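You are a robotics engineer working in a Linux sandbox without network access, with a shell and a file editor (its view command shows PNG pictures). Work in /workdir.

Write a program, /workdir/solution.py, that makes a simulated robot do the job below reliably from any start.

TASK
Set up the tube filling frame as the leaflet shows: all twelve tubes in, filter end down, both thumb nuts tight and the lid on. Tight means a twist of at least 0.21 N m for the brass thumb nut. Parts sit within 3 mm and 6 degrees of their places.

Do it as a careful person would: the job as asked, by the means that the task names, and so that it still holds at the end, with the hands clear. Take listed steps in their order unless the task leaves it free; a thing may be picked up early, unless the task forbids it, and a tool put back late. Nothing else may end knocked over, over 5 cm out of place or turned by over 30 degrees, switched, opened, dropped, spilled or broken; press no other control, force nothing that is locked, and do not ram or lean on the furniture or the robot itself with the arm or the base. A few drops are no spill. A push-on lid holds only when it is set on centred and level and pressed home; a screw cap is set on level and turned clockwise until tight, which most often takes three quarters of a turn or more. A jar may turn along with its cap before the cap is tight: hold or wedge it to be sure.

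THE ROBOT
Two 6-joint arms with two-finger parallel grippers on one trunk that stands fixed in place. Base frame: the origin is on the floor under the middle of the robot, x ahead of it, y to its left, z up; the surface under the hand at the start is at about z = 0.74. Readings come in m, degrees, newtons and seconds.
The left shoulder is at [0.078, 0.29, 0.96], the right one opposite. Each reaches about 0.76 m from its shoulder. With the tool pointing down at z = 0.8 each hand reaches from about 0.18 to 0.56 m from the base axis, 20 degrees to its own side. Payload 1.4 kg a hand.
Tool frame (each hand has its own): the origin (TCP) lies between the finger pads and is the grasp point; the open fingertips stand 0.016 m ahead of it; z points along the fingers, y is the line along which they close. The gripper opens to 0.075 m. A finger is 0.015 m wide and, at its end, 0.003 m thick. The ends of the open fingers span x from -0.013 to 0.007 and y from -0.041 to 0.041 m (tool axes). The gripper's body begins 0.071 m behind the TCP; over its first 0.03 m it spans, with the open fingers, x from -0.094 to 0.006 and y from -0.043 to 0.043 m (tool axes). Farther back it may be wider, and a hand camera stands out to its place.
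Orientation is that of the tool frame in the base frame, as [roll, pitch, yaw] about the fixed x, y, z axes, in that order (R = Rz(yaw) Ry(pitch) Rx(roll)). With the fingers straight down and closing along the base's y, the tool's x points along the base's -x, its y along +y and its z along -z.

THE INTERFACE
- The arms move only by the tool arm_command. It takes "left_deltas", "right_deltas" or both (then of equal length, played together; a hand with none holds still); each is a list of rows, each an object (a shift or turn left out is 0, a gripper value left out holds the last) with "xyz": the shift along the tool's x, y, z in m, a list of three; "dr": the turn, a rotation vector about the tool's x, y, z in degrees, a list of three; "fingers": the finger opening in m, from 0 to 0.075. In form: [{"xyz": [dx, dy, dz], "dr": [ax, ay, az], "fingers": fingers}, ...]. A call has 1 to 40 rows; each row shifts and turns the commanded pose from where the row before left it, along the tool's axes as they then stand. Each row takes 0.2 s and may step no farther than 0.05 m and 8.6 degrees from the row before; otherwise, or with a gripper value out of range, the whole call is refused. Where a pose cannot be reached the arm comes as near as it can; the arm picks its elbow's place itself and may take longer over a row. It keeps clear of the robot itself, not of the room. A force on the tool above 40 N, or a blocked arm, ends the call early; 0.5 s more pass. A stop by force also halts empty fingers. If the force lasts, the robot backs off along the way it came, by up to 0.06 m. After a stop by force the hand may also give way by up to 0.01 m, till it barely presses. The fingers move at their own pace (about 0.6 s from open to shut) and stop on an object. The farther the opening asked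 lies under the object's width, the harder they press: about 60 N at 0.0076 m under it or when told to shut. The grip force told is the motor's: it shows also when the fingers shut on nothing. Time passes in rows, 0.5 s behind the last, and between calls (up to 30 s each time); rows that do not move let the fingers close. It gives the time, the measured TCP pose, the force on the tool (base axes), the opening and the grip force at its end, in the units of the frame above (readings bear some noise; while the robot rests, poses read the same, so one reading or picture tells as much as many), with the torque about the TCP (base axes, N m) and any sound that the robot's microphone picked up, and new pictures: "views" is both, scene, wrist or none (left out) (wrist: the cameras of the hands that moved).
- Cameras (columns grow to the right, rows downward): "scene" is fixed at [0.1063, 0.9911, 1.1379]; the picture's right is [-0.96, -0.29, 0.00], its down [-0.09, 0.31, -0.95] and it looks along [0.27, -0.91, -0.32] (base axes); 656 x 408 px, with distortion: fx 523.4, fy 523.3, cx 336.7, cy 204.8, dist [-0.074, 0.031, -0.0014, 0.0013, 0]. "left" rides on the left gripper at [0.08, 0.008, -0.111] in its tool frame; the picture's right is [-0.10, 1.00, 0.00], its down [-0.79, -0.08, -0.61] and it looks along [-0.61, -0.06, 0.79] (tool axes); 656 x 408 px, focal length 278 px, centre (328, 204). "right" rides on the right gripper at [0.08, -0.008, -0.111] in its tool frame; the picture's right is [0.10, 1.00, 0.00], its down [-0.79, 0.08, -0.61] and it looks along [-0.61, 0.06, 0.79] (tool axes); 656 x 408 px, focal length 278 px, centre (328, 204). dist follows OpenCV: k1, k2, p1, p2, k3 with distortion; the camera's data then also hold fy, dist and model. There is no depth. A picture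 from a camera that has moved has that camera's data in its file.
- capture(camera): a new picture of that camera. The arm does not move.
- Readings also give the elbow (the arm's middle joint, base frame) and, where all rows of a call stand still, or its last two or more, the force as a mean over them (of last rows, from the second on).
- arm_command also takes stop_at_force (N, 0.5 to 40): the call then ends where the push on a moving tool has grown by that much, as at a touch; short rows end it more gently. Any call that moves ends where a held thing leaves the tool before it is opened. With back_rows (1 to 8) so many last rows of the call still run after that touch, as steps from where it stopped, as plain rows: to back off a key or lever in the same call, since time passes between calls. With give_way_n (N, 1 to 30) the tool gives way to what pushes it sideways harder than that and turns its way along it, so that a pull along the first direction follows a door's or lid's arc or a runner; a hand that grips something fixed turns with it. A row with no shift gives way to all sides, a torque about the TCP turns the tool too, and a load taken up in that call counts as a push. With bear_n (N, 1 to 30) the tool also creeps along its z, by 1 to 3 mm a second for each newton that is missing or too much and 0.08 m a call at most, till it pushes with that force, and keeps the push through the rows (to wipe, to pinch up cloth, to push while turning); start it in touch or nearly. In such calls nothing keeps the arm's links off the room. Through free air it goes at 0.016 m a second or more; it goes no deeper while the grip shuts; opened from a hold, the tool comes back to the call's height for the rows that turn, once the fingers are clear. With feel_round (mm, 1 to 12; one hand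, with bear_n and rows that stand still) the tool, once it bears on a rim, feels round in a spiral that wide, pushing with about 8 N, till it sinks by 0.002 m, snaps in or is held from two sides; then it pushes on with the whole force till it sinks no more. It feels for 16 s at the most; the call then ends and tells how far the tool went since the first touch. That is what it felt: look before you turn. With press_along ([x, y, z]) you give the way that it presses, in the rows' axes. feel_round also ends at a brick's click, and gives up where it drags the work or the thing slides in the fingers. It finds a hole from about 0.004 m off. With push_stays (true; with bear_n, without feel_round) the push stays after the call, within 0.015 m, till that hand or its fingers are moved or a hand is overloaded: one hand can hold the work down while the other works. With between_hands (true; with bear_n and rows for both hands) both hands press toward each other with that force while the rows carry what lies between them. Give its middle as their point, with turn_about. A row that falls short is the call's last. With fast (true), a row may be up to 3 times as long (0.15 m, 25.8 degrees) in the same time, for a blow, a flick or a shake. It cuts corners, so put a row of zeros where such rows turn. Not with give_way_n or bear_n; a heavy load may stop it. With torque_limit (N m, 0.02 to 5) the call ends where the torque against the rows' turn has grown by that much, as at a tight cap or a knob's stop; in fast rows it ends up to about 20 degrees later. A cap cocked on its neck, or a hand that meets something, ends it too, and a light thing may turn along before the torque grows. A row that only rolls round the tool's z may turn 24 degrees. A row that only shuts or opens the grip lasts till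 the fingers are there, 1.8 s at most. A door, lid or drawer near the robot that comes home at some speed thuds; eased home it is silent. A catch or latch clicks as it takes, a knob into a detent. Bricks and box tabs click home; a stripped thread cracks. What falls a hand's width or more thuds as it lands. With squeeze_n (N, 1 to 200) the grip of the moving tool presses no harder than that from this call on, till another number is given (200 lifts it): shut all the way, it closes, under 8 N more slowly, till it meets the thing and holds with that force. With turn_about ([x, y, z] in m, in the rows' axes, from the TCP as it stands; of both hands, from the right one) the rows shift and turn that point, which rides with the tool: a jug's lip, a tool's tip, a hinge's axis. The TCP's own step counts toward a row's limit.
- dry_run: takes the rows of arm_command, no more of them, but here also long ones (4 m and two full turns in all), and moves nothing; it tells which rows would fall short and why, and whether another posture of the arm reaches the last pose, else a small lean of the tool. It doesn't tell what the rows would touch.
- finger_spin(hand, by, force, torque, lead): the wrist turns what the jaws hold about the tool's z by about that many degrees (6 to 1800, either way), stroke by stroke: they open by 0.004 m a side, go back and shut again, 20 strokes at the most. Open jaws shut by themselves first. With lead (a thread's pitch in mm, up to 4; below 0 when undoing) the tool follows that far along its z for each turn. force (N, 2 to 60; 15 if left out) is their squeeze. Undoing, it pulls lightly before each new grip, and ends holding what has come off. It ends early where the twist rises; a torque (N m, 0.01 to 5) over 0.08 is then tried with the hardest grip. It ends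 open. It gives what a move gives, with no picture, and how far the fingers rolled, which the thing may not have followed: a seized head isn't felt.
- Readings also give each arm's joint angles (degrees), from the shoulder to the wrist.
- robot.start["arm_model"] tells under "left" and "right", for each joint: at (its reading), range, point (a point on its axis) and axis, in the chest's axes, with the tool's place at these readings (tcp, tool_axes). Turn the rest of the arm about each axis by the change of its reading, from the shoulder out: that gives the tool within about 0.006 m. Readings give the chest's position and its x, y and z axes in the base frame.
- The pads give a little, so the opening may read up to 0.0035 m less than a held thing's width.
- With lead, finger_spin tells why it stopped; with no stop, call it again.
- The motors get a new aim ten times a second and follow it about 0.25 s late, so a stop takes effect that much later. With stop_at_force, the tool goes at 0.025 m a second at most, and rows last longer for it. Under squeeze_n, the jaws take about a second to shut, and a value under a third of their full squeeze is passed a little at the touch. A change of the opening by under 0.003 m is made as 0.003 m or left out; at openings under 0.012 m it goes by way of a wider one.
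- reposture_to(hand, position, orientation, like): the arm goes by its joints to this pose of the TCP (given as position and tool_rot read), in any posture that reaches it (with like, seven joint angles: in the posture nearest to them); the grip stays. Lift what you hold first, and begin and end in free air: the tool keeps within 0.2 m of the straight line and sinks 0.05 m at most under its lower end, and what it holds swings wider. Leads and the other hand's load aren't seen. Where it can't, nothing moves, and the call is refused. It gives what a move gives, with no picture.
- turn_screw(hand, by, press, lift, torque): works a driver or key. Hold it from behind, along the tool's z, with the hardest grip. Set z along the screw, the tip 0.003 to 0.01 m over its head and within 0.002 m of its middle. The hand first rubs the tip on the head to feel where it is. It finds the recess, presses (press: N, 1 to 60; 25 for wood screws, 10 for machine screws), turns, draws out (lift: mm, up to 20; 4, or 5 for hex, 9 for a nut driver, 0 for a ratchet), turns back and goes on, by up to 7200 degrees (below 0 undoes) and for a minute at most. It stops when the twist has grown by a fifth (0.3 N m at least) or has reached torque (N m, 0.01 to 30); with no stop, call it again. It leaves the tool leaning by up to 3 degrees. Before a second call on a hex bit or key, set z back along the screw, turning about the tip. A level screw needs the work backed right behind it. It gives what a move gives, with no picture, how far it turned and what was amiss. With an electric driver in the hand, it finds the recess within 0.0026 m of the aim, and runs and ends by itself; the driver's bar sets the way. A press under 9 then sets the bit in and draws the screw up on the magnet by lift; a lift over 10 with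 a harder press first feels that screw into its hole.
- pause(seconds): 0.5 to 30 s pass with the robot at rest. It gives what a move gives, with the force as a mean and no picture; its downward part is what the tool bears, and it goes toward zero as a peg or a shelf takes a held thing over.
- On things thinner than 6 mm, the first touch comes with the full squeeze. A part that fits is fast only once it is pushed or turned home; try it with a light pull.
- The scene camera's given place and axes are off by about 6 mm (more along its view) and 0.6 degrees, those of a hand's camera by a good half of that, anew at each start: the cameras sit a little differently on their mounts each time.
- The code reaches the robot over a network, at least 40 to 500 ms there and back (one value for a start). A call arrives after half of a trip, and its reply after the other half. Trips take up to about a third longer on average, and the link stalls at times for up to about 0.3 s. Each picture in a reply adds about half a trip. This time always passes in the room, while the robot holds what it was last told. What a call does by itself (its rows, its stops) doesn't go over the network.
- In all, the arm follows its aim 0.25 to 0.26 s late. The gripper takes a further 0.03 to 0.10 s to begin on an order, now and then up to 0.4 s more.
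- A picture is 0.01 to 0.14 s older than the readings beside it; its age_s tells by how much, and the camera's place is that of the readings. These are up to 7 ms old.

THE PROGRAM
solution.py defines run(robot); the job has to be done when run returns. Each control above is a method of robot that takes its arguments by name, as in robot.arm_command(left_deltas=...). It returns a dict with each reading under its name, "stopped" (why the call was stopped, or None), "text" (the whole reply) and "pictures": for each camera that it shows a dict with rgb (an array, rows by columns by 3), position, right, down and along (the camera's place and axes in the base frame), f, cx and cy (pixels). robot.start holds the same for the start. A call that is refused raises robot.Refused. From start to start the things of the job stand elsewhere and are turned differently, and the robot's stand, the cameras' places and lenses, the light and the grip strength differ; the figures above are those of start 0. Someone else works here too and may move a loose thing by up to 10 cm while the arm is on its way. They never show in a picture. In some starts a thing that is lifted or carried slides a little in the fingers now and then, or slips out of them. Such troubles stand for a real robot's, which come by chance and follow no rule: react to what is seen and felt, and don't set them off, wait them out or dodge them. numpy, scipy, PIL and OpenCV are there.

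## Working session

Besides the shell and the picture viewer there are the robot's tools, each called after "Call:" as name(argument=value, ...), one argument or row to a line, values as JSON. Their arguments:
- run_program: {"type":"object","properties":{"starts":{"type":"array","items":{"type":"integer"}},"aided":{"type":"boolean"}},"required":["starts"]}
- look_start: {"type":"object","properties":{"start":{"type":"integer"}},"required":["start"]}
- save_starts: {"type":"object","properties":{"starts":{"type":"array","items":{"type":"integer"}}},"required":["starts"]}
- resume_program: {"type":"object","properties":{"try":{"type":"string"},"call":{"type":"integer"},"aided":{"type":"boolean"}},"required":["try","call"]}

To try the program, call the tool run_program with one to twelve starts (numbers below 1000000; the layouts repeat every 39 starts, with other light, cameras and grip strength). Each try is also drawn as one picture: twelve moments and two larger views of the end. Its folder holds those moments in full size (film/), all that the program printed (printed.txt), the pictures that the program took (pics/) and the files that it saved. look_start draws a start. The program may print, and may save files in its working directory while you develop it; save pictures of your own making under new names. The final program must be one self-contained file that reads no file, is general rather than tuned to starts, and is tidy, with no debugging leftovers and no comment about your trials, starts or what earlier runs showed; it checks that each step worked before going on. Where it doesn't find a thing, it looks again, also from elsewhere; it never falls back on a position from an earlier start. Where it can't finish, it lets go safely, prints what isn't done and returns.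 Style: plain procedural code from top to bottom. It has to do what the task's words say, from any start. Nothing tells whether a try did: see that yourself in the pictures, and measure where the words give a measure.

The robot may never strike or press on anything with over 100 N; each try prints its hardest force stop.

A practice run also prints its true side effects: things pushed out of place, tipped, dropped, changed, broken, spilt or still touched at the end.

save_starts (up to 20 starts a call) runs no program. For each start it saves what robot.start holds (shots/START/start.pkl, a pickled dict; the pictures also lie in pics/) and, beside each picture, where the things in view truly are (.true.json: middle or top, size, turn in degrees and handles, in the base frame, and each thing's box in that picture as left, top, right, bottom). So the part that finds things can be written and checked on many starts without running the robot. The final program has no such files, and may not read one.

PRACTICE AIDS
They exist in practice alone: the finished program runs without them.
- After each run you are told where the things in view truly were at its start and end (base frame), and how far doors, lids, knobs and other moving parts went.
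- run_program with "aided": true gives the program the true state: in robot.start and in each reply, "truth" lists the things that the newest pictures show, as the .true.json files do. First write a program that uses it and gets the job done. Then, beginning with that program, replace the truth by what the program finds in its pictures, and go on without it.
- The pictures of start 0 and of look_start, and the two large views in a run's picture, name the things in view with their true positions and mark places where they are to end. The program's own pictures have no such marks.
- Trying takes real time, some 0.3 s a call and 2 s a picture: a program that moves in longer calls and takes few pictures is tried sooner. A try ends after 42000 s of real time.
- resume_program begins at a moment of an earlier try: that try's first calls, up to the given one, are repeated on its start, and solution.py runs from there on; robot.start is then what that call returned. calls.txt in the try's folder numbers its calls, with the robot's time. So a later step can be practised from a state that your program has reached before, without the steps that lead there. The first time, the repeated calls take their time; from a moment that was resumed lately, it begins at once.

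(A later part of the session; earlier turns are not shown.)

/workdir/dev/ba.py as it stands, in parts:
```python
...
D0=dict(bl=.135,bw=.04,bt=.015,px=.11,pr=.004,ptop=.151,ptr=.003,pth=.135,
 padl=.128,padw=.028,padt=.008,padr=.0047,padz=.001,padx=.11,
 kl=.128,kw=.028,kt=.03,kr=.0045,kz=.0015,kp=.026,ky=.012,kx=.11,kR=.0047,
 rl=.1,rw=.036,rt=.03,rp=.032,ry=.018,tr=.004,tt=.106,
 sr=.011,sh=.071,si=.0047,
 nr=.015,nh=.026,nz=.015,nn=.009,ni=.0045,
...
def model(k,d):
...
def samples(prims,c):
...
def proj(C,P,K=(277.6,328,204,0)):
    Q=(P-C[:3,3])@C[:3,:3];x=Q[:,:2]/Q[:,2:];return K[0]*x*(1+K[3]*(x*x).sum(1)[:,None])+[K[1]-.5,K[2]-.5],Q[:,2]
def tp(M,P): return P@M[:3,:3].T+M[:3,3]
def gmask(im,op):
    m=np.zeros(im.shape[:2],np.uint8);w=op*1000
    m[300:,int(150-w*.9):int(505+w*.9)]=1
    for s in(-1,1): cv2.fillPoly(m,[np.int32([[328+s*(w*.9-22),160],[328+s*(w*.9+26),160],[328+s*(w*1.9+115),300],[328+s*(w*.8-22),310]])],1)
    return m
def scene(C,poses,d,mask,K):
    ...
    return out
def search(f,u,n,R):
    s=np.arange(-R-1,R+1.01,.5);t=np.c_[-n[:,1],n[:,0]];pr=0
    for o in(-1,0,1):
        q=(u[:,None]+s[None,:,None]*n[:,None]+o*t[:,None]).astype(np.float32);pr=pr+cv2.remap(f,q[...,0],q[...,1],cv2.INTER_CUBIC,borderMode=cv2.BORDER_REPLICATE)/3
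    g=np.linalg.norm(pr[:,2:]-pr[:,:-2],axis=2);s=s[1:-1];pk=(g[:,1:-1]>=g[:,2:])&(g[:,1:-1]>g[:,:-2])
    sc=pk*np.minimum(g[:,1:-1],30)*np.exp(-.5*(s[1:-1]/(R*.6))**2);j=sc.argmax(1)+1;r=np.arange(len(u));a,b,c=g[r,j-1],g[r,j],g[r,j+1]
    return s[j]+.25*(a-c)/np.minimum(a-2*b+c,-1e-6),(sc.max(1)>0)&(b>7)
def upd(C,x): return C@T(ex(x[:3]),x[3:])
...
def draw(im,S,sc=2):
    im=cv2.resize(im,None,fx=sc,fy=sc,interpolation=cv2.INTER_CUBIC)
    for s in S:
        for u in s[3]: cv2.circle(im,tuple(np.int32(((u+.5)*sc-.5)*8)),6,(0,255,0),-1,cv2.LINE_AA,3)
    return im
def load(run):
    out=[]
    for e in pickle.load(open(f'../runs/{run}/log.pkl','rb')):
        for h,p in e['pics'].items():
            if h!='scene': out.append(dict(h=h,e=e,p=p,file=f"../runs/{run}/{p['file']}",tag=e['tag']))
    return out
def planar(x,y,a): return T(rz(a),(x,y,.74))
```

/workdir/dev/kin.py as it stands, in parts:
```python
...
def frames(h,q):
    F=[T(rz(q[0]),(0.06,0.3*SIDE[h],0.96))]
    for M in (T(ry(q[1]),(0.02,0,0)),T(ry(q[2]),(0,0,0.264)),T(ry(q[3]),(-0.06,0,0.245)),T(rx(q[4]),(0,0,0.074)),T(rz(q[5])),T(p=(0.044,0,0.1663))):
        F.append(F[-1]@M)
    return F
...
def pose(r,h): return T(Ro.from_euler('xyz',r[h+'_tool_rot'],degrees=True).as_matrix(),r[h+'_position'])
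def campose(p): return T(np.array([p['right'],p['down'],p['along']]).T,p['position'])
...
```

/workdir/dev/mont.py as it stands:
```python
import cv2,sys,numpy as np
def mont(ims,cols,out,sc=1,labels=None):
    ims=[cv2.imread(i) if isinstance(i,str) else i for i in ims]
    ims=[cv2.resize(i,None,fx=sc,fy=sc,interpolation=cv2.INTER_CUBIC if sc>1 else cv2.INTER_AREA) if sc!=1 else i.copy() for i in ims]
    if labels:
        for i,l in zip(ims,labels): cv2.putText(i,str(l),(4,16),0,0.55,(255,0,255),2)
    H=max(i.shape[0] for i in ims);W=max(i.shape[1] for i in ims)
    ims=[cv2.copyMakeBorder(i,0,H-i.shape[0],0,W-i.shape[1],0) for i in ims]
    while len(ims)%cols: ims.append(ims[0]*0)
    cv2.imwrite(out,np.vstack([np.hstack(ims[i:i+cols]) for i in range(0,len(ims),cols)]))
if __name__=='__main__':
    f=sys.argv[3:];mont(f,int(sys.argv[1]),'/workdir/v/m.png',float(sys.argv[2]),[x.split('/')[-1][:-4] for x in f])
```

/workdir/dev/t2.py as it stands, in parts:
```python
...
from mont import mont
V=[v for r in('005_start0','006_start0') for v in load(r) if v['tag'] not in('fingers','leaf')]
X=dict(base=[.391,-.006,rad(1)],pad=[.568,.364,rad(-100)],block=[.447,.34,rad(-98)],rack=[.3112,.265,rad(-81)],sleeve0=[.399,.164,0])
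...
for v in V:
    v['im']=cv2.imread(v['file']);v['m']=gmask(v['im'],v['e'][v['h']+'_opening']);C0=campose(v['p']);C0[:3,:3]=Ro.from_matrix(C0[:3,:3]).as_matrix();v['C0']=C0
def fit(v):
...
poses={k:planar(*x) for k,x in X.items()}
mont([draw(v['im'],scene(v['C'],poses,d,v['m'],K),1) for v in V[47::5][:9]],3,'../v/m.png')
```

View /workdir/v/m.png

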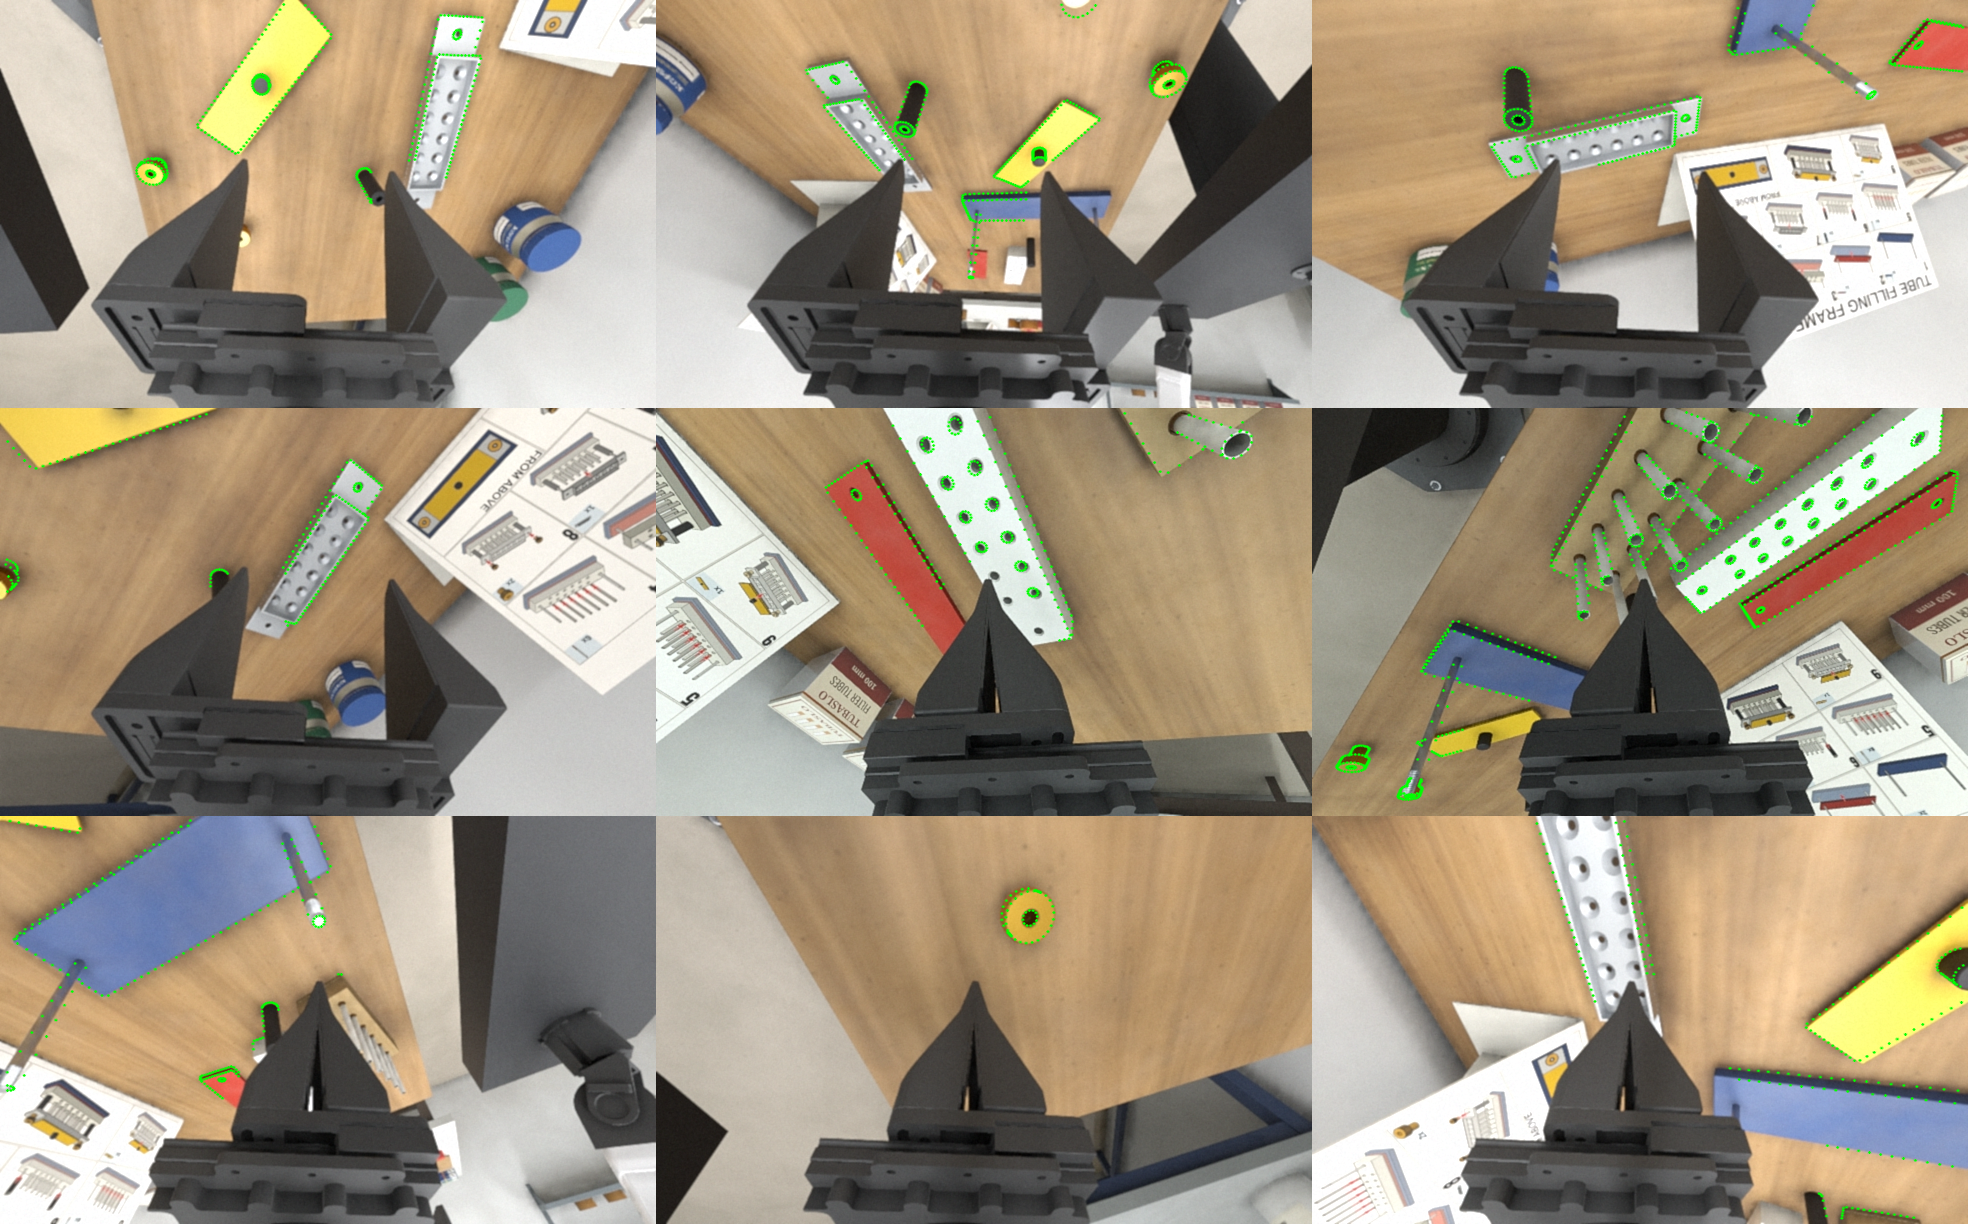

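```bash
cd /workdir/dev; cat > t3.py <<'E'
from ba import *
import sys
from mont import mont
V=[v for r in('005_start0','006_start0') for v in load(r) if v['tag'] not in('fingers','leaf')]
X,d,K,Cs=pickle.load(open('ba0.pkl','rb'));X={k:np.array(x,float) for k,x in X.items()}
for v,C in zip(V,Cs):
    v['C']=C;v['im']=cv2.imread(v['file']);v['m']=gmask(v['im'],v['e'][v['h']+'_opening']);C0=campose(v['p']);C0[:3,:3]=Ro.from_matrix(C0[:3,:3]).as_matrix();v['C0']=C0
KK={h:np.array(K,float) for h in SIDE}
d.update(lt=.008,yt=.009,yh=.024)
dn=list(d);xn=list(X);nd=len(dn);ng=nd+3*len(xn)+8;N=ng+6*len(V)
uses={k:[n for n in dn if str(model(k,d))!=str(model(k,dict(d,**{n:d[n]+1e-4})))] for k in X}
X0={k:x.copy() for k,x in X.items()}
for it,R in enumerate([6,6,5,5,4,4,3,3,3,2,2,2,2]):
    H=np.zeros((N,N));b=np.zeros(N);poses={k:planar(*x) for k,x in X.items()};res=[]
    for iv,v in enumerate(V):
        C=v['C'];K=KK[v['h']];f=v['im'].astype(np.float32);q=[]
        for k,idx,W,u,n in scene(C,poses,d,v['m'],K):
            if len(idx)==0: continue
            e,g=search(f,u,n,R);c=tp(inv(poses[k]),C[:3,3]);cols=[];J=[]
            def add(i,u2,h): cols.append(i);J.append(((u2-u)*n).sum(1)/h)
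            for nm in uses[k]: add(dn.index(nm),proj(C,tp(poses[k],samples(model(k,dict(d,**{nm:d[nm]+1e-5})),c)[0][idx]),K)[0],1e-5)
            for j in range(3 if k[-1] not in '01' else 2): add(nd+3*xn.index(k)+j,proj(C,tp(planar(*(X[k]+np.eye(3)[j]*1e-6))@inv(poses[k]),W),K)[0],1e-6)
            for j in range(4): add(ng-8+4*(v['h']=='right')+j,proj(C,W,K+np.eye(4)[j]*1e-4)[0],1e-4)
            for j in range(6): add(ng+6*iv+j,proj(upd(C,np.eye(6)[j]*1e-6),W,K)[0],1e-6)
            J=np.array(J).T;w=g/(1+(e/(R*.2))**2)/.3**2;H[np.ix_(cols,cols)]+=J.T@(J*w[:,None]);b[cols]+=J.T@(w*e);q+=list(np.where(g,e,9))
        v['q']=np.mean(np.abs(q)<.5);res+=q
        D=inv(v['C'])@v['C0'];s=np.r_[[.04]*3,[.008]*3];i=ng+6*iv+np.arange(6);H[i,i]+=1/s**2;b[i]+=np.r_[rv(D),D[:3,3]]/s**2
    for i,nm in enumerate(dn):
        s=2e-6 if nm in('kl','bl','padl','ptop','sh','tt') else .002;H[i,i]+=1/s**2;b[i]+=(D0[nm]-d[nm])/s**2*(s<1e-4)
    for j,k in enumerate(xn):
        s=np.array([.0003,.0003,.005]) if j<5 else np.array([1,1,1.]);i=nd+3*j+np.arange(3);H[i,i]+=1/s**2;b[i]+=(X0[k]-X[k])/s**2
    i=np.arange(ng-8,ng);H[i,i]+=1/np.tile([5,5,5,.1] if it>6 else [1e-3,1e-3,1e-3,1e-6],2)**2
    x=np.linalg.solve(H,b)*(1.5 if 0<it<9 else 1)
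    for i,nm in enumerate(dn): d[nm]+=x[i]
    for j,k in enumerate(xn): X[k]+=x[nd+3*j:nd+3*j+3]
    KK['left']+=x[ng-8:ng-4];KK['right']+=x[ng-4:ng]
    for iv,v in enumerate(V): v['C']=upd(v['C'],x[ng+6*iv:ng+6*iv+6])
    res=np.abs(res);print(it,np.mean(res<.5).round(3),np.median(res).round(3),flush=True)
print({k:round(float(x*1e3),2) for k,x in d.items()});print(X,KK);print([round(float(v['q']),2) for v in V])
S=np.linalg.inv(H)
pickle.dump((X,d,KK,[v['C'] for v in V],[v['q'] for v in V],[S[ng+6*i:ng+6*i+6,ng+6*i:ng+6*i+6] for i in range(len(V))]),open('ba1.pkl','wb'))
poses={k:planar(*x) for k,x in X.items()}
mont([draw(v['im'],scene(v['C'],poses,d,v['m'],KK[v['h']]),2)[:500,300:950] for v in [V[i] for i in(66,69,72,77,79,85,88,89,90)]],3,'../v/m.png')
E
time python3 t3.py
```

```text
0 0.48 0.529
1 0.674 0.311
2 0.765 0.231
3 0.784 0.211
4 0.796 0.204
5 0.806 0.196
6 0.815 0.192
7 0.818 0.186
8 0.821 0.184
9 0.826 0.183
10 0.827 0.178
11 0.828 0.177
12 0.829 0.175
{'bl': 135.0, 'bw': 39.57, 'bt': 13.98, 'px': 112.52, 'pr': 3.82, 'ptop': 151.0, 'ptr': 3.08, 'pth': 135.0, 'padl': 128.0, 'padw': 28.0, 'padt': 6.52, 'padr': 4.16, 'padz': 0.14, 'padx': 112.12, 'kl': 128.0, 'kw': 28.15, 'kt': 29.04, 'kr': 3.92, 'kz': 1.17, 'kp': 28.01, 'ky': 14.02, 'kx': 112.03, 'kR': 4.0, 'rl': 100.03, 'rw': 36.99, 'rt': 28.67, 'rp': 32.03, 'ry': 18.04, 'tr': 4.06, 'tt': 106.0, 'sr': 10.53, 'sh': 70.99, 'si': 4.01, 'nr': 14.19, 'nh': 26.77, 'nz': 16.0, 'nn': 8.86, 'ni': 4.05, 'll': 88.55, 'lw': 28.29, 'lt': 9.62, 'lr': 9.44, 'lh': 29.05, 'yl': 129.02, 'yw': 28.81, 'yt': 8.43, 'yL': 88.64, 'yW': 28.56, 'yh': 22.76, 'yx': 112.75, 'yr': 3.64, 'fr': 2.5, 'fz': 4.0, 'fR': 8.5, 'wall': 3.0}
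{'base': array([ 0.3915, -0.007 ,  0.0147]), 'pad': array([ 0.5682,  0.3641, -1.737 ]), 'block': array([ 0.4472,  0.3402, -1.7052]), 'rack': array([ 0.3111,  0.2651, -1.4166]), 'sleeve0': array([0.3984, 0.1643, 0.    ]), 'tray': array([ 0.6141, -0.1982,  1.6335]), 'lid': array([ 0.3818, -0.1637,  0.9641]), 'sleeve1': array([ 0.5301, -0.2781,  0.    ]), 'nut0': array([ 0.2523, -0.2776,  0.    ]), 'nut1': array([ 0.3528, -0.3739,  0.    ])} {'left': array([277.4956, 327.6375, 204.1827,  -0.0003]), 'right': array([277.2138, 327.7582, 203.8768,   0.0004])}
[0.86, 0.86, 0.86, 0.89, 0.86, 0.87, 0.84, 0.84, 0.88, 0.93, 0.84, 0.84, 0.89, 0.82, 0.82, 0.87, 0.82, 0.95, 0.83, 0.86, 0.9, 0.81, 0.84, 0.84, 0.83, 0.83, 0.81, 0.87, 0.85, 0.77, 0.85, 0.72, 0.8, 0.84, 0.79, 0.85, 0.82, 0.83, 0.76, 0.73, 0.79, 0.85, 0.79, 0.72, 0.72, 0.78, 0.84, 0.89, 0.83, 0.82, 0.85, 0.87, 0.79, 0.91, 0.85, 0.86, 0.89, 0.89, 0.9, 0.85, 0.81, 0.88, 0.92, 0.91, 0.88, 0.87, 0.84, 0.95, 0.9, 0.89, 0.77, 0.78, 0.88, 0.81, 0.82, 0.89, 0.79, 0.87, 0.81, 0.86, 0.85, 0.83, 0.63, 0.56, 0.7, 0.51, 0.78, 0.83, 0.56, 0.81, 0.66]
real	0m35.407s
user	0m35.535s
sys	0m0.168s
```

View /workdir/v/m.png

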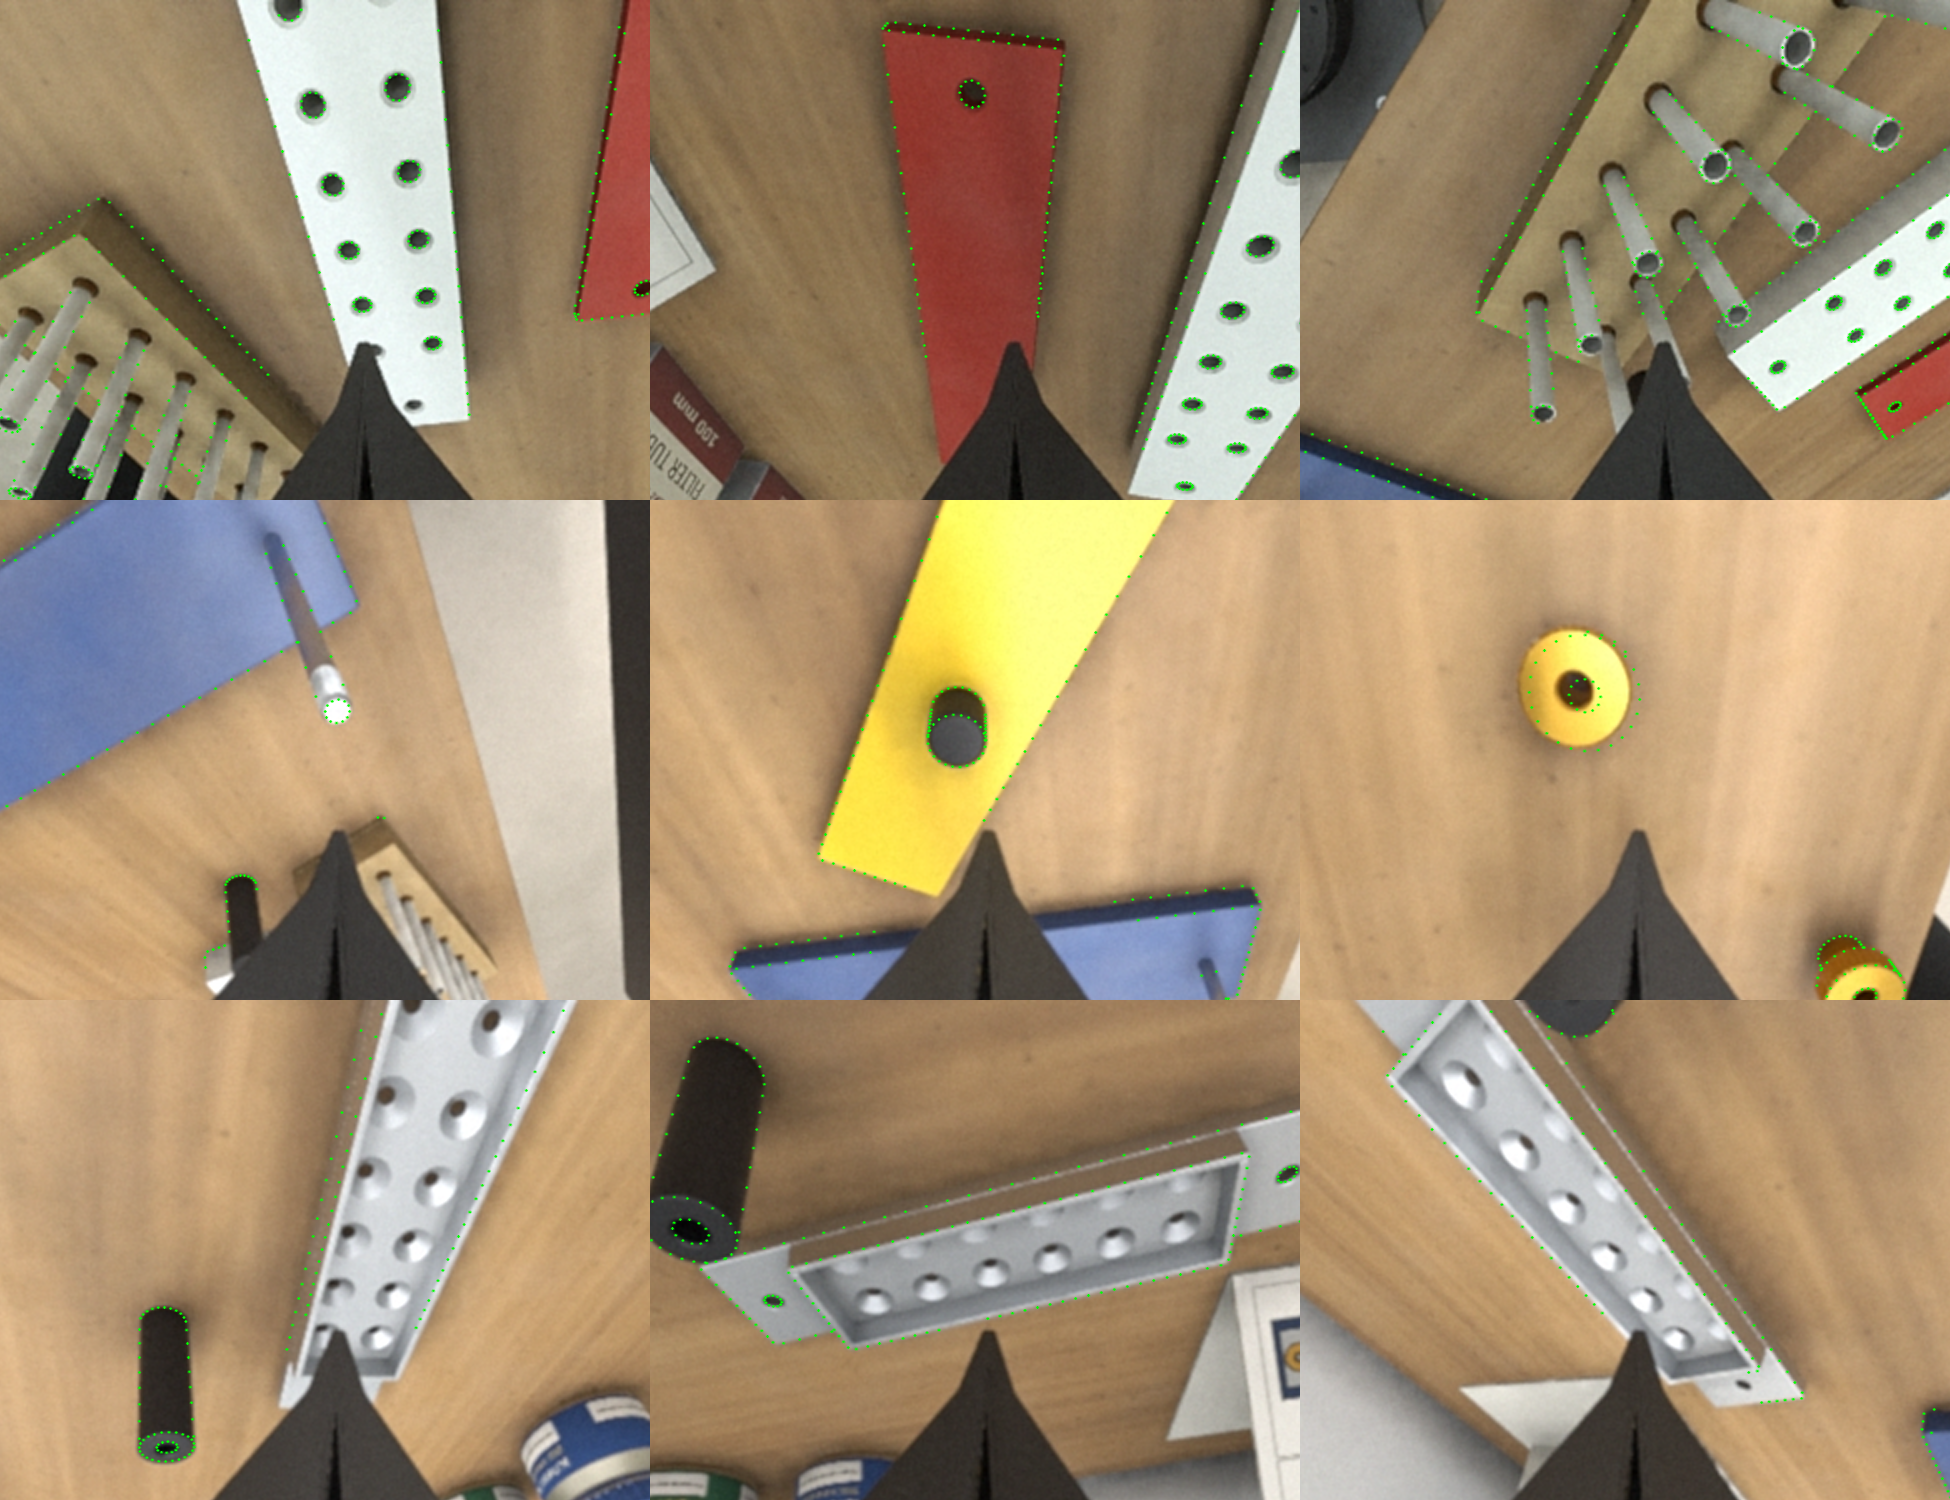

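```bash
cd /workdir/dev; python3 - <<'E'
s=open('ba.py').read()
s=s.replace("""    g=np.linalg.norm(pr[:,2:]-pr[:,:-2],axis=2);s=s[1:-1];""","""    li=(np.maximum(pr,0)/255)**GAM[0];mid=np.maximum((li[:,2:]+li[:,:-2]).mean(2)/2,1e-4)
    g=np.linalg.norm(pr[:,2:]-pr[:,:-2],axis=2);gl=np.linalg.norm(li[:,2:]-li[:,:-2],axis=2);s=s[1:-1];g0=g;g=gl;""")
s=s.replace("sc=pk*np.minimum(g[:,1:-1],30)","sc=pk*np.minimum(g0[:,1:-1],30)").replace("&(b>7)","&(g0[r,j]>7)").replace("-1e-6),","-1e-9),").replace("def search","GAM=[2.2]\ndef search")
open('ba.py','w').write(s)
s=open('t3.py').read()
s=s.replace("X,d,K,Cs=pickle.load(open('ba0.pkl','rb'))","X,d,_,Cs,_,_=pickle.load(open('ba1.pkl','rb'));K=(277.6,328,204,0)").replace("d.update(lt=.008,yt=.009,yh=.024)","GAM[0]=float(sys.argv[1])").replace("[6,6,5,5,4,4,3,3,3,2,2,2,2]","[4,3,3,2,2,2,2]").replace("open('ba1.pkl','wb')","open('ba2.pkl','wb')").replace(";print([round(float(v['q']),2) for v in V])","")
open('t3.py','w').write(s)
E
python3 t3.py 1.6 | tail -3|cut -c1-900; python3 t3.py 2.2 | tail -3
cat > t4.py <<'E'
from ba import *
V=[v for r in('005_start0','006_start0') for v in load(r) if v['tag'] not in('fingers','leaf')]
X,d,KK,Cs,qs,Ss=pickle.load(open('ba2.pkl','rb'))
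for h in SIDE:
    prev=None
    for v,C,q,S in zip(V,Cs,qs,Ss):
        if v['h']!=h or v['tag']!='cal': continue
        q0=ik(h,pose(v['e'],h));q1=ik(h,C@inv(CAM[h]));qc=ik(h,v['e']['cmd'][h])
        print(h[0],deg(q0).round(0),'d',deg(q1-q0).round(2),'mv',np.sign(q0-(q0 if prev is None else prev)).astype(int),'cmd',deg(qc-q0).round(1));prev=q0
E
python3 t4.py | awk 'NR<=24 || (NR>36&&NR<=52)'
```

```text
6 0.841 0.162
{'bl': 135.0, 'bw': 39.45, 'bt': 14.28, 'px': 112.5, 'pr': 3.89, 'ptop': 151.0, 'ptr': 3.01, 'pth': 135.0, 'padl': 128.0, 'padw': 27.96, 'padt': 7.02, 'padr': 4.39, 'padz': 0.3, 'padx': 112.17, 'kl': 128.0, 'kw': 28.06, 'kt': 29.11, 'kr': 4.13, 'kz': 1.15, 'kp': 28.02, 'ky': 14.03, 'kx': 112.09, 'kR': 4.2, 'rl': 100.04, 'rw': 36.97, 'rt': 28.8, 'rp': 32.05, 'ry': 18.04, 'tr': 4.02, 'tt': 106.0, 'sr': 10.71, 'sh': 70.99, 'si': 4.34, 'nr': 14.22, 'nh': 26.86, 'nz': 16.02, 'nn': 9.02, 'ni': 4.36, 'll': 88.33, 'lw': 28.14, 'lt': 9.82, 'lr': 9.63, 'lh': 29.25, 'yl': 128.63, 'yw': 28.63, 'yt': 8.76, 'yL': 88.39, 'yW': 28.35, 'yh': 23.08, 'yx': 112.54, 'yr': 3.95, 'fr': 2.5, 'fz': 4.0, 'fR': 8.5, 'wall': 3.0}
{'base': array([ 0.3916, -0.0071,  0.0153]), 'pad': array([ 0.5681,  0.3642, -1.7367]), 'block': array([ 0.4472,  0.3402, -1.7051]), 'rack': array([ 0.3111,  0.2651, -1.4161]), 'sleeve0': array([0.3985, 0.1642, 0.    ]), 'tray': array([ 0.614 , -0.1979,  1.6337]), 'lid': array([ 0.3821, -0.1637,  0.9647]), 'sleeve1': array([ 0.5303, -0.2778,  0.    ]), 'nut0': array([ 0.2528, -0.2774,  0.    ]), 'nut1': array([ 0.3533, -0.3736,  0.    ])} {'left': array([277.599 , 327.9959, 204.0007,   0.    ]), 'right': array([277.5991, 327.9994, 204.0001,   0.    ])}
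6 0.841 0.159
{'bl': 135.0, 'bw': 39.35, 'bt': 14.51, 'px': 112.5, 'pr': 3.95, 'ptop': 151.0, 'ptr': 2.96, 'pth': 135.0, 'padl': 128.0, 'padw': 27.95, 'padt': 7.4, 'padr': 4.59, 'padz': 0.44, 'padx': 112.21, 'kl': 128.0, 'kw': 27.97, 'kt': 29.19, 'kr': 4.27, 'kz': 1.12, 'kp': 28.03, 'ky': 14.04, 'kx': 112.13, 'kR': 4.36, 'rl': 100.02, 'rw': 36.94, 'rt': 28.93, 'rp': 32.06, 'ry': 18.05, 'tr': 3.98, 'tt': 106.0, 'sr': 10.85, 'sh': 70.99, 'si': 4.6, 'nr': 14.25, 'nh': 26.96, 'nz': 16.12, 'nn': 9.1, 'ni': 4.56, 'll': 88.2, 'lw': 28.02, 'lt': 9.96, 'lr': 9.79, 'lh': 29.38, 'yl': 128.45, 'yw': 28.51, 'yt': 8.93, 'yL': 88.31, 'yW': 28.22, 'yh': 23.27, 'yx': 112.5, 'yr': 4.18, 'fr': 2.5, 'fz': 4.0, 'fR': 8.5, 'wall': 3.0}
{'base': array([ 0.3916, -0.0071,  0.0153]), 'pad': array([ 0.5681,  0.3642, -1.7367]), 'block': array([ 0.4473,  0.3402, -1.7052]), 'rack': array([ 0.3111,  0.2651, -1.4161]), 'sleeve0': array([0.3985, 0.1641, 0.    ]), 'tray': array([ 0.6139, -0.1979,  1.6335]), 'lid': array([ 0.3821, -0.1636,  0.9647]), 'sleeve1': array([ 0.5302, -0.2778,  0.    ]), 'nut0': array([ 0.2528, -0.2773,  0.    ]), 'nut1': array([ 0.3533, -0.3736,  0.    ])} {'left': array([277.5991, 327.9963, 204.0005,   0.    ]), 'right': array([277.5991, 327.9995, 204.0002,   0.    ])}
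l [ -5.   5.  98.  68.  -7. -85.] d [ 0.65  1.88 -1.94  1.89  1.75  0.98] mv [0 0 0 0 0 0] cmd [-0.2  0.2 -0.5 -0.1 -0.4 -1.1]
l [ -5.   8.  98.  66. -10. -36.] d [ 0.21  1.35 -1.16  1.61  1.36  0.05] mv [-1  1  1 -1 -1  1] cmd [-0.1  0.1  0.2 -0.7 -0.7  0.7]
l [ 8.  9. 99. 62.  0. 42.] d [ 0.14  0.75 -0.57  1.59  1.22  0.15] mv [ 1  1  1 -1  1  1] cmd [-0.2  0.3 -0.2 -0.2  0.4  0.8]
l [ 19.  27.  81.  73.  13. -59.] d [-0.23  2.08 -3.09  2.46  1.31 -0.05] mv [ 1  1 -1  1  1 -1] cmd [-0.2  0.1 -0.   0.2  0.4 -1.1]
l [ 3.  1. 99. 66. -5. 92.] d [ 0.81  1.   -0.57  1.58  1.32  0.6 ] mv [-1 -1  1 -1 -1  1] cmd [-0.2  0.2 -0.2 -0.5 -0.6  0.9]
l [  4.  30.  73.  79.  -3. -86.] d [-0.01  2.24 -3.21  2.43  1.02  0.24] mv [ 1  1 -1  1  1 -1] cmd [-0.2  0.3 -0.3  0.4  0.4 -1.1]
l [20. 21. 79. 80. 12. 20.] d [-0.17  1.15 -1.34  1.84  1.35 -0.03] mv [ 1 -1  1  1  1  1] cmd [ 0.1  0.1 -0.5  0.4  0.5  0.8]
l [-19. -14. 125.  52. -22. -41.] d [ 0.41  1.42 -0.34  0.76  1.45  0.88] mv [-1 -1  1 -1 -1 -1] cmd [-0.1 -0.2 -0.  -0.3 -0.9 -1.2]
l [ 29.  24.  91.  67.  25. -54.] d [-0.24  1.91 -2.87  2.33  1.43 -0.23] mv [ 1  1 -1  1  1 -1] cmd [-0.3  0.5 -0.7  0.5  0.7 -0.9]
l [ 38.   1. 108.  63.  27. 107.] d [-0.14  0.91 -0.45  1.3   1.23 -0.08] mv [ 1 -1  1 -1  1  1] cmd [ 0.3 -0.1 -0.  -0.5  0.6  0.9]
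l [ 34.  -8. 119.  57.  24.  40.] d [-0.24  0.8  -0.32  1.13  1.3  -0.22] mv [-1 -1  1 -1 -1 -1] cmd [ 0.3 -0.2 -0.2  0.1 -0.3 -0.4]
l [-19.  10.  93.  73. -26.  59.] d [ 0.52  1.24 -0.93  1.82  1.05  0.52] mv [-1  1 -1  1 -1  1] cmd [-0.1  0.3 -0.5  0.7 -0.8  0.5]
l [-46.  12.  96.  58.  -4.  -8.] d [ 0.68  0.83 -0.2   1.73  0.87  1.08] mv [-1  1  1 -1  1 -1] cmd [ 0.2  0.8 -0.6 -0.5  0.3 -0.8]
l [-27.  33.  72.  72.  20. -85.] d [ 0.63  2.53 -3.8   3.5   0.76  0.92] mv [ 1  1 -1  1  1 -1] cmd [ 0.   0.3  0.1  0.2  0.5 -0.7]
l [-48.   2. 107.  52.  -3. -67.] d [ 0.93  1.34 -0.65  1.66  1.2   1.05] mv [-1 -1  1 -1 -1  1] cmd [-0.1 -0.3  0.  -0.4 -0.7  0.5]
l [-58.   9. 101.  57. -17. -23.] d [0.95 0.62 0.4  1.17 1.19 0.94] mv [-1  1 -1  1 -1  1] cmd [-0.   0.3 -0.2  0.5 -0.6  0.8]
l [-35.  21.  78.  73.  10. -77.] d [ 0.67  1.74 -1.9   2.32  0.76  0.92] mv [ 1  1 -1  1  1 -1] cmd [ 0.1  0.4 -0.3  0.4  0.6 -0.7]
l [-55.  29.  75.  71. -16.  26.] d [1.02 0.5  0.43 1.46 0.97 0.78] mv [-1  1 -1 -1 -1  1] cmd [ 0.   0.4 -0.3 -0.  -0.6  0.9]
l [-45.  13. 100.  53.  -3. -50.] d [ 0.59  1.24 -0.73  1.81  0.89  1.13] mv [ 1 -1  1 -1  1 -1] cmd [ 0.  -0.3  0.3 -0.6  0.3 -0.7]
l [-56.  26.  78.  71. -14. -72.] d [ 0.85  1.34 -0.9   1.76  1.05  0.99] mv [-1  1 -1  1 -1 -1] cmd [ 0.   0.6 -0.5  0.7 -0.6 -0.8]
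l [-42.  25.  77.  71.   0. -17.] d [ 0.58  1.29 -0.91  2.07  0.78  0.56] mv [ 1 -1 -1  1  1  1] cmd [-0.  -0.6  0.4  0.1  0.3  1.1]
l [-28.  16.  88.  66.  18. -61.] d [ 0.72  1.97 -2.31  2.9   1.    1.17] mv [ 1 -1  1 -1  1 -1] cmd [ 0.1 -0.3  0.4 -0.6  0.8 -0.8]
l [-38.  13.  89.  66.   5.   7.] d [ 0.83  0.9  -0.38  1.95  0.98  0.72] mv [-1 -1  1 -1 -1  1] cmd [ 0.1 -0.1 -0.  -0.1 -0.4  1. ]
l [-56.  13.  91.  66. -12. -46.] d [ 0.64  1.01 -0.16  1.5   1.1   1.03] mv [-1 -1  1  1 -1 -1] cmd [ 0.1 -0.   0.4 -0.7 -0.6 -1. ]
r [ 43.  18.  81.  73.   4. -33.] d [ 2.29 -1.37  0.92 -1.32  1.15  0.31] mv [0 0 0 0 0 0] cmd [-0.2  0.1 -0.1 -0.7  0.3 -0.8]
r [56. 17. 91. 64. 16. 13.] d [ 2.71 -0.36  0.1  -1.21  1.51  0.58] mv [ 1 -1  1 -1  1  1] cmd [-0.2 -0.4  0.3 -0.6  0.5  0.7]
r [58. 13. 97. 60. 17. 50.] d [ 2.62  0.34 -0.78 -0.99  1.95  0.62] mv [ 1 -1  1 -1  1  1] cmd [ 0.1 -0.4  0.2 -0.5  0.5  0.6]
r [ 29.  33.  68.  77. -13. -58.] d [ 1.19 -2.6   3.02 -2.69  1.22 -0.55] mv [-1  1 -1  1 -1 -1] cmd [-0.1  0.1  0.   0.5 -0.7 -0.9]
r [ 14.  23.  83.  73. -26. -55.] d [ 0.84 -3.06  3.15 -2.71  1.09 -0.98] mv [-1 -1  1 -1 -1  1] cmd [-0.1  0.1 -0.2 -0.2 -0.8  0.1]
r [ 31.  24.  79.  71. -11. -29.] d [ 1.89 -2.4   2.37 -2.48  1.23 -0.31] mv [ 1  1 -1 -1  1  1] cmd [-0.1  0.   0.3 -0.5  0.7  0.6]
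r [46. 37. 62. 80.  5. 32.] d [ 2.14 -0.57  0.46 -2.14  1.31  0.06] mv [ 1  1 -1  1  1  1] cmd [-0.1  0.4 -0.6  0.9  0.6  0.6]
r [45. 16. 91. 63.  4. 26.] d [ 2.61 -0.82  0.36 -1.53  1.89  0.46] mv [-1 -1  1 -1 -1 -1] cmd [-0.2 -0.1 -0.2 -0.7 -0.5 -0.5]
r [ 21.  22.  79.  74. -18. -64.] d [ 1.17 -2.91  2.93 -2.53  1.28 -0.65] mv [-1  1 -1  1 -1 -1] cmd [-0.1  0.7 -0.9  1.1 -0.8 -1.1]
r [ 51.  38.  63.  77.  12. -40.] d [ 1.96 -1.4   1.88 -2.07  0.7  -0.11] mv [ 1  1 -1  1  1  1] cmd [ 0.2  0.5 -0.6  0.6  0.9  0.6]
r [  7.  12.  88.  74.  -3. -44.] d [ 1.19 -2.94  2.41 -1.92  1.07 -0.59] mv [-1 -1  1 -1 -1 -1] cmd [-0.3  0.1 -0.4 -0.3 -0.9 -0.6]
r [ 8. 15. 90. 68. -9. 98.] d [ 0.59 -1.73  0.92 -2.17  1.66 -1.37] mv [ 1  1  1 -1 -1  1] cmd [ 0.1  0.4 -0.3 -0.4 -0.5  0.6]
r [ 16.  -0. 108.  58.  -1.  81.] d [ 1.54 -1.52  0.2  -1.39  1.74 -0.48] mv [ 1 -1  1 -1  1 -1] cmd [ 0.1  0.  -0.5  0.   0.4 -0.3]
r [ 26.  21.  85.  72.  13. -13.] d [ 1.92 -2.11  2.08 -2.14  0.8   0.12] mv [ 1  1 -1  1  1 -1] cmd [-0.1  0.2 -0.3  0.3  0.6 -0.8]
r [  7.  -4. 115.  52. -10.  78.] d [ 1.26 -1.97  0.31 -1.29  1.8  -0.94] mv [-1 -1  1 -1 -1  1] cmd [-0.1 -0.4  0.3 -0.8 -0.5  0.6]
r [ 12.  14.  94.  64.  -1. -52.] d [ 1.25 -2.82  2.35 -1.75  0.99 -0.49] mv [ 1  1 -1  1  1 -1] cmd [-0.   0.3 -0.5  0.7  0.4 -0.7]
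```

```bash
cd /workdir/dev; cat > t4.py <<'E'
from ba import *
V=[v for r in('005_start0','006_start0') for v in load(r) if v['tag'] not in('fingers','leaf')]
X,d,KK,Cs,qs,Ss=pickle.load(open('ba2.pkl','rb'))
AX=[2,1,1,1,0,2]
def grav(h,q):
    F=frames(h,q);ms=[(1,(0,0,.13),1.4),(2,(-.05,0,.12),1.0),(3,(0.02,0,.05),.45),(4,(0,0,.03),.4),(5,(0.005,0,.08),.65)]
    t=np.zeros(6)
    for l,p,m in ms:
        w=tp(F[l],np.array(p))
        for j in range(l+1): t[j]+=np.cross(w-F[j][:3,3],[0,0,-9.81*m])@F[j][:3,AX[j]]
    return t
for h in SIDE:
    data=[];prev=None
    for v,C,q,S in zip(V,Cs,qs,Ss):
        if v['h']!=h: continue
        q0=ik(h,pose(v['e'],h));qc=ik(h,v['e']['cmd'][h]);mv=q0-(q0 if prev is None else prev);prev=q0
        if q<.7 or v['tag']!='cal': continue
        data.append((q0,qc-q0,mv,grav(h,q0),C,S,v))
    def pred(x,D):
        q0,e,mv,g,C,S,v=D
        q=q0+x[:6]+x[12:18]*g+x[18:24]*np.tanh(mv/.01)+x[24:30]*np.tanh(g/.05)+x[30:36]*e+x[42:48]*q0+x[48:54]*np.sin(q0)+x[54:60]*np.cos(q0)
        return T(ex(x[36:39]),x[39:42])@fk(h,q)@CAM[h]@T(ex(x[6:9]),x[9:12])
    sd=np.r_[[.03]*6,[.006]*3,[.003]*3,[.01]*6,[.005]*6,[.005]*6,[.5]*6,[.005]*3,[.003]*3,[.01]*6,[.01]*12]
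    for name,on in dict(off=[0,1],grav=[0,1,2],back=[0,1,2,3],gs=[0,1,2,4],cmd=[0,1,2,5],base=[0,1,2,6],scale=[0,1,2,7],sin=[0,1,2,8,9],all=range(10)).items():
        idx=np.concatenate([np.arange(6)+6*i for i in on])
        def full(y): x=np.zeros(60);x[idx]=y*sd[idx];return x
        def r(y):
            o=[y]
            for D in data:
                E=inv(D[4])@pred(full(y),D);o.append(np.linalg.solve(np.linalg.cholesky(D[5]*4+np.diag([1e-3**2]*3+[2e-4**2]*3)),np.r_[rv(E),E[:3,3]]))
            return np.concatenate(o)
        s=least_squares(r,np.zeros(len(idx)),loss='soft_l1');x=full(s.x)
        E=[inv(D[4]@inv(CAM[h]))@pred(x,D)@inv(CAM[h]) for D in data]
        print(h,name,round(s.cost),'tcp mm',np.std([e[:3,3]*1e3 for e in E],0).round(2),'deg',np.std([deg(rv(e)) for e in E],0).round(2))
        if name in('grav','back','all'): print('   off',deg(x[:6]).round(2),'mount',deg(x[6:9]).round(2),(x[9:12]*1e3).round(1),'grav',deg(x[12:18]).round(2),'\n   ',[deg(x[6*i:6*i+6]).round(2) for i in on if i>2])
E
python3 t4.py
```

```text
left off 657 tcp mm [2.09 2.8  1.46] deg [0.33 0.28 0.22]
left grav 558 tcp mm [2.   2.37 1.29] deg [0.28 0.24 0.19]
   off [ 0.79  0.74 -5.08  2.88  1.18  0.76] mount [ 0.02 -0.06  0.05] [-1.9 -4.8  5.4] grav [ 0.    0.    0.65  0.72 -0.38  0.17] 
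    []
left back 539 tcp mm [1.98 2.35 1.29] deg [0.27 0.24 0.15]
   off [ 0.8   0.79 -4.88  2.64  1.18  0.78] mount [-0.01 -0.04  0.07] [-2.1 -4.1  4.5] grav [-0.    0.    0.66  0.69 -0.83  0.05] 
    [array([-0.1 , -0.03, -0.02, -0.01, -0.1 , -0.09])]
left gs 553 tcp mm [1.99 2.35 1.27] deg [0.29 0.23 0.18]
left cmd 542 tcp mm [1.98 2.28 1.32] deg [0.27 0.24 0.16]
left base 172 tcp mm [0.59 0.49 0.42] deg [0.11 0.15 0.18]
left scale 498 tcp mm [1.62 1.78 1.27] deg [0.29 0.23 0.26]
left sin 489 tcp mm [1.65 1.78 1.26] deg [0.28 0.24 0.24]
left all 113 tcp mm [0.53 0.4  0.4 ] deg [0.09 0.12 0.09]
   off [ 0.38 -1.18  1.21  1.34  1.59  0.28] mount [ 0.08 -0.11 -0.  ] [-2.5 -0.1 -1.9] grav [-0.    0.18 -0.2   0.84  0.04  0.04] 
    [array([-0.09, -0.06, -0.04, -0.02, -0.02,  0.07]), array([ 0.  , -0.03,  0.03,  0.04,  0.1 ,  0.29]), array([ -5.  ,  -0.39,  -1.22,  -3.93,  -7.11, -14.97]), array([ 0.26, -0.67, -0.11,  1.13,  0.37, -0.39]), array([ 0.09, -0.46,  0.17,  0.2 , -0.02,  0.02]), array([ 0.03, -0.39, -0.34,  0.45,  0.04,  0.05]), array([ 0.06,  0.32,  0.08,  0.09, -0.17,  0.01])]
right off 419 tcp mm [1.82 3.25 1.32] deg [0.36 0.17 0.18]
right grav 380 tcp mm [1.78 2.88 1.15] deg [0.34 0.18 0.18]
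   off [ 0.87 -1.85  2.21 -4.16  1.27 -1.21] mount [-0.22  0.29  0.03] [ 4.7  7.3 -8.2] grav [0.   0.1  0.15 0.2  0.15 0.06] 
    []
right back 355 tcp mm [1.82 2.79 1.14] deg [0.31 0.18 0.13]
   off [ 0.84 -1.89  2.67 -4.14  1.28 -1.26] mount [-0.23  0.28  0.02] [ 5.   7.2 -7.6] grav [-0.    0.09  0.07  0.09 -0.23 -0.03] 
    [array([ 0.03, -0.1 , -0.09, -0.05, -0.07, -0.17])]
right gs 378 tcp mm [1.78 2.86 1.16] deg [0.35 0.17 0.18]
right cmd 354 tcp mm [1.78 3.05 1.15] deg [0.3  0.18 0.1 ]
right base 130 tcp mm [0.84 0.46 0.51] deg [0.13 0.1  0.16]
right scale 332 tcp mm [1.5  2.13 1.17] deg [0.34 0.21 0.22]
right sin 327 tcp mm [1.48 2.13 1.16] deg [0.35 0.21 0.2 ]
right all 68 tcp mm [0.59 0.4  0.33] deg [0.08 0.08 0.09]
   off [-0.18  0.07  0.21 -2.44  1.04 -1.7 ] mount [-0.22  0.35  0.04] [ 4.   2.  -2.5] grav [-0.    0.08 -0.13  0.55  0.18 -0.01] 
    [array([-0.03, -0.04,  0.01,  0.01,  0.04,  0.  ]), array([-0.  ,  0.  ,  0.01,  0.02,  0.11, -0.05]), array([-18.2 ,  -5.36,  -4.98,  -3.65, -18.86, -10.43]), array([-0.12, -0.76,  0.1 ,  0.15,  0.01, -0.03]), array([-0.06, -0.03,  0.18,  0.09,  0.18,  0.13]), array([ 0.28, -0.03,  0.15,  0.07,  0.16, -0.22]), array([ 0.05, -0.03, -0.1 , -0.29, -0.19,  0.04])]
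```

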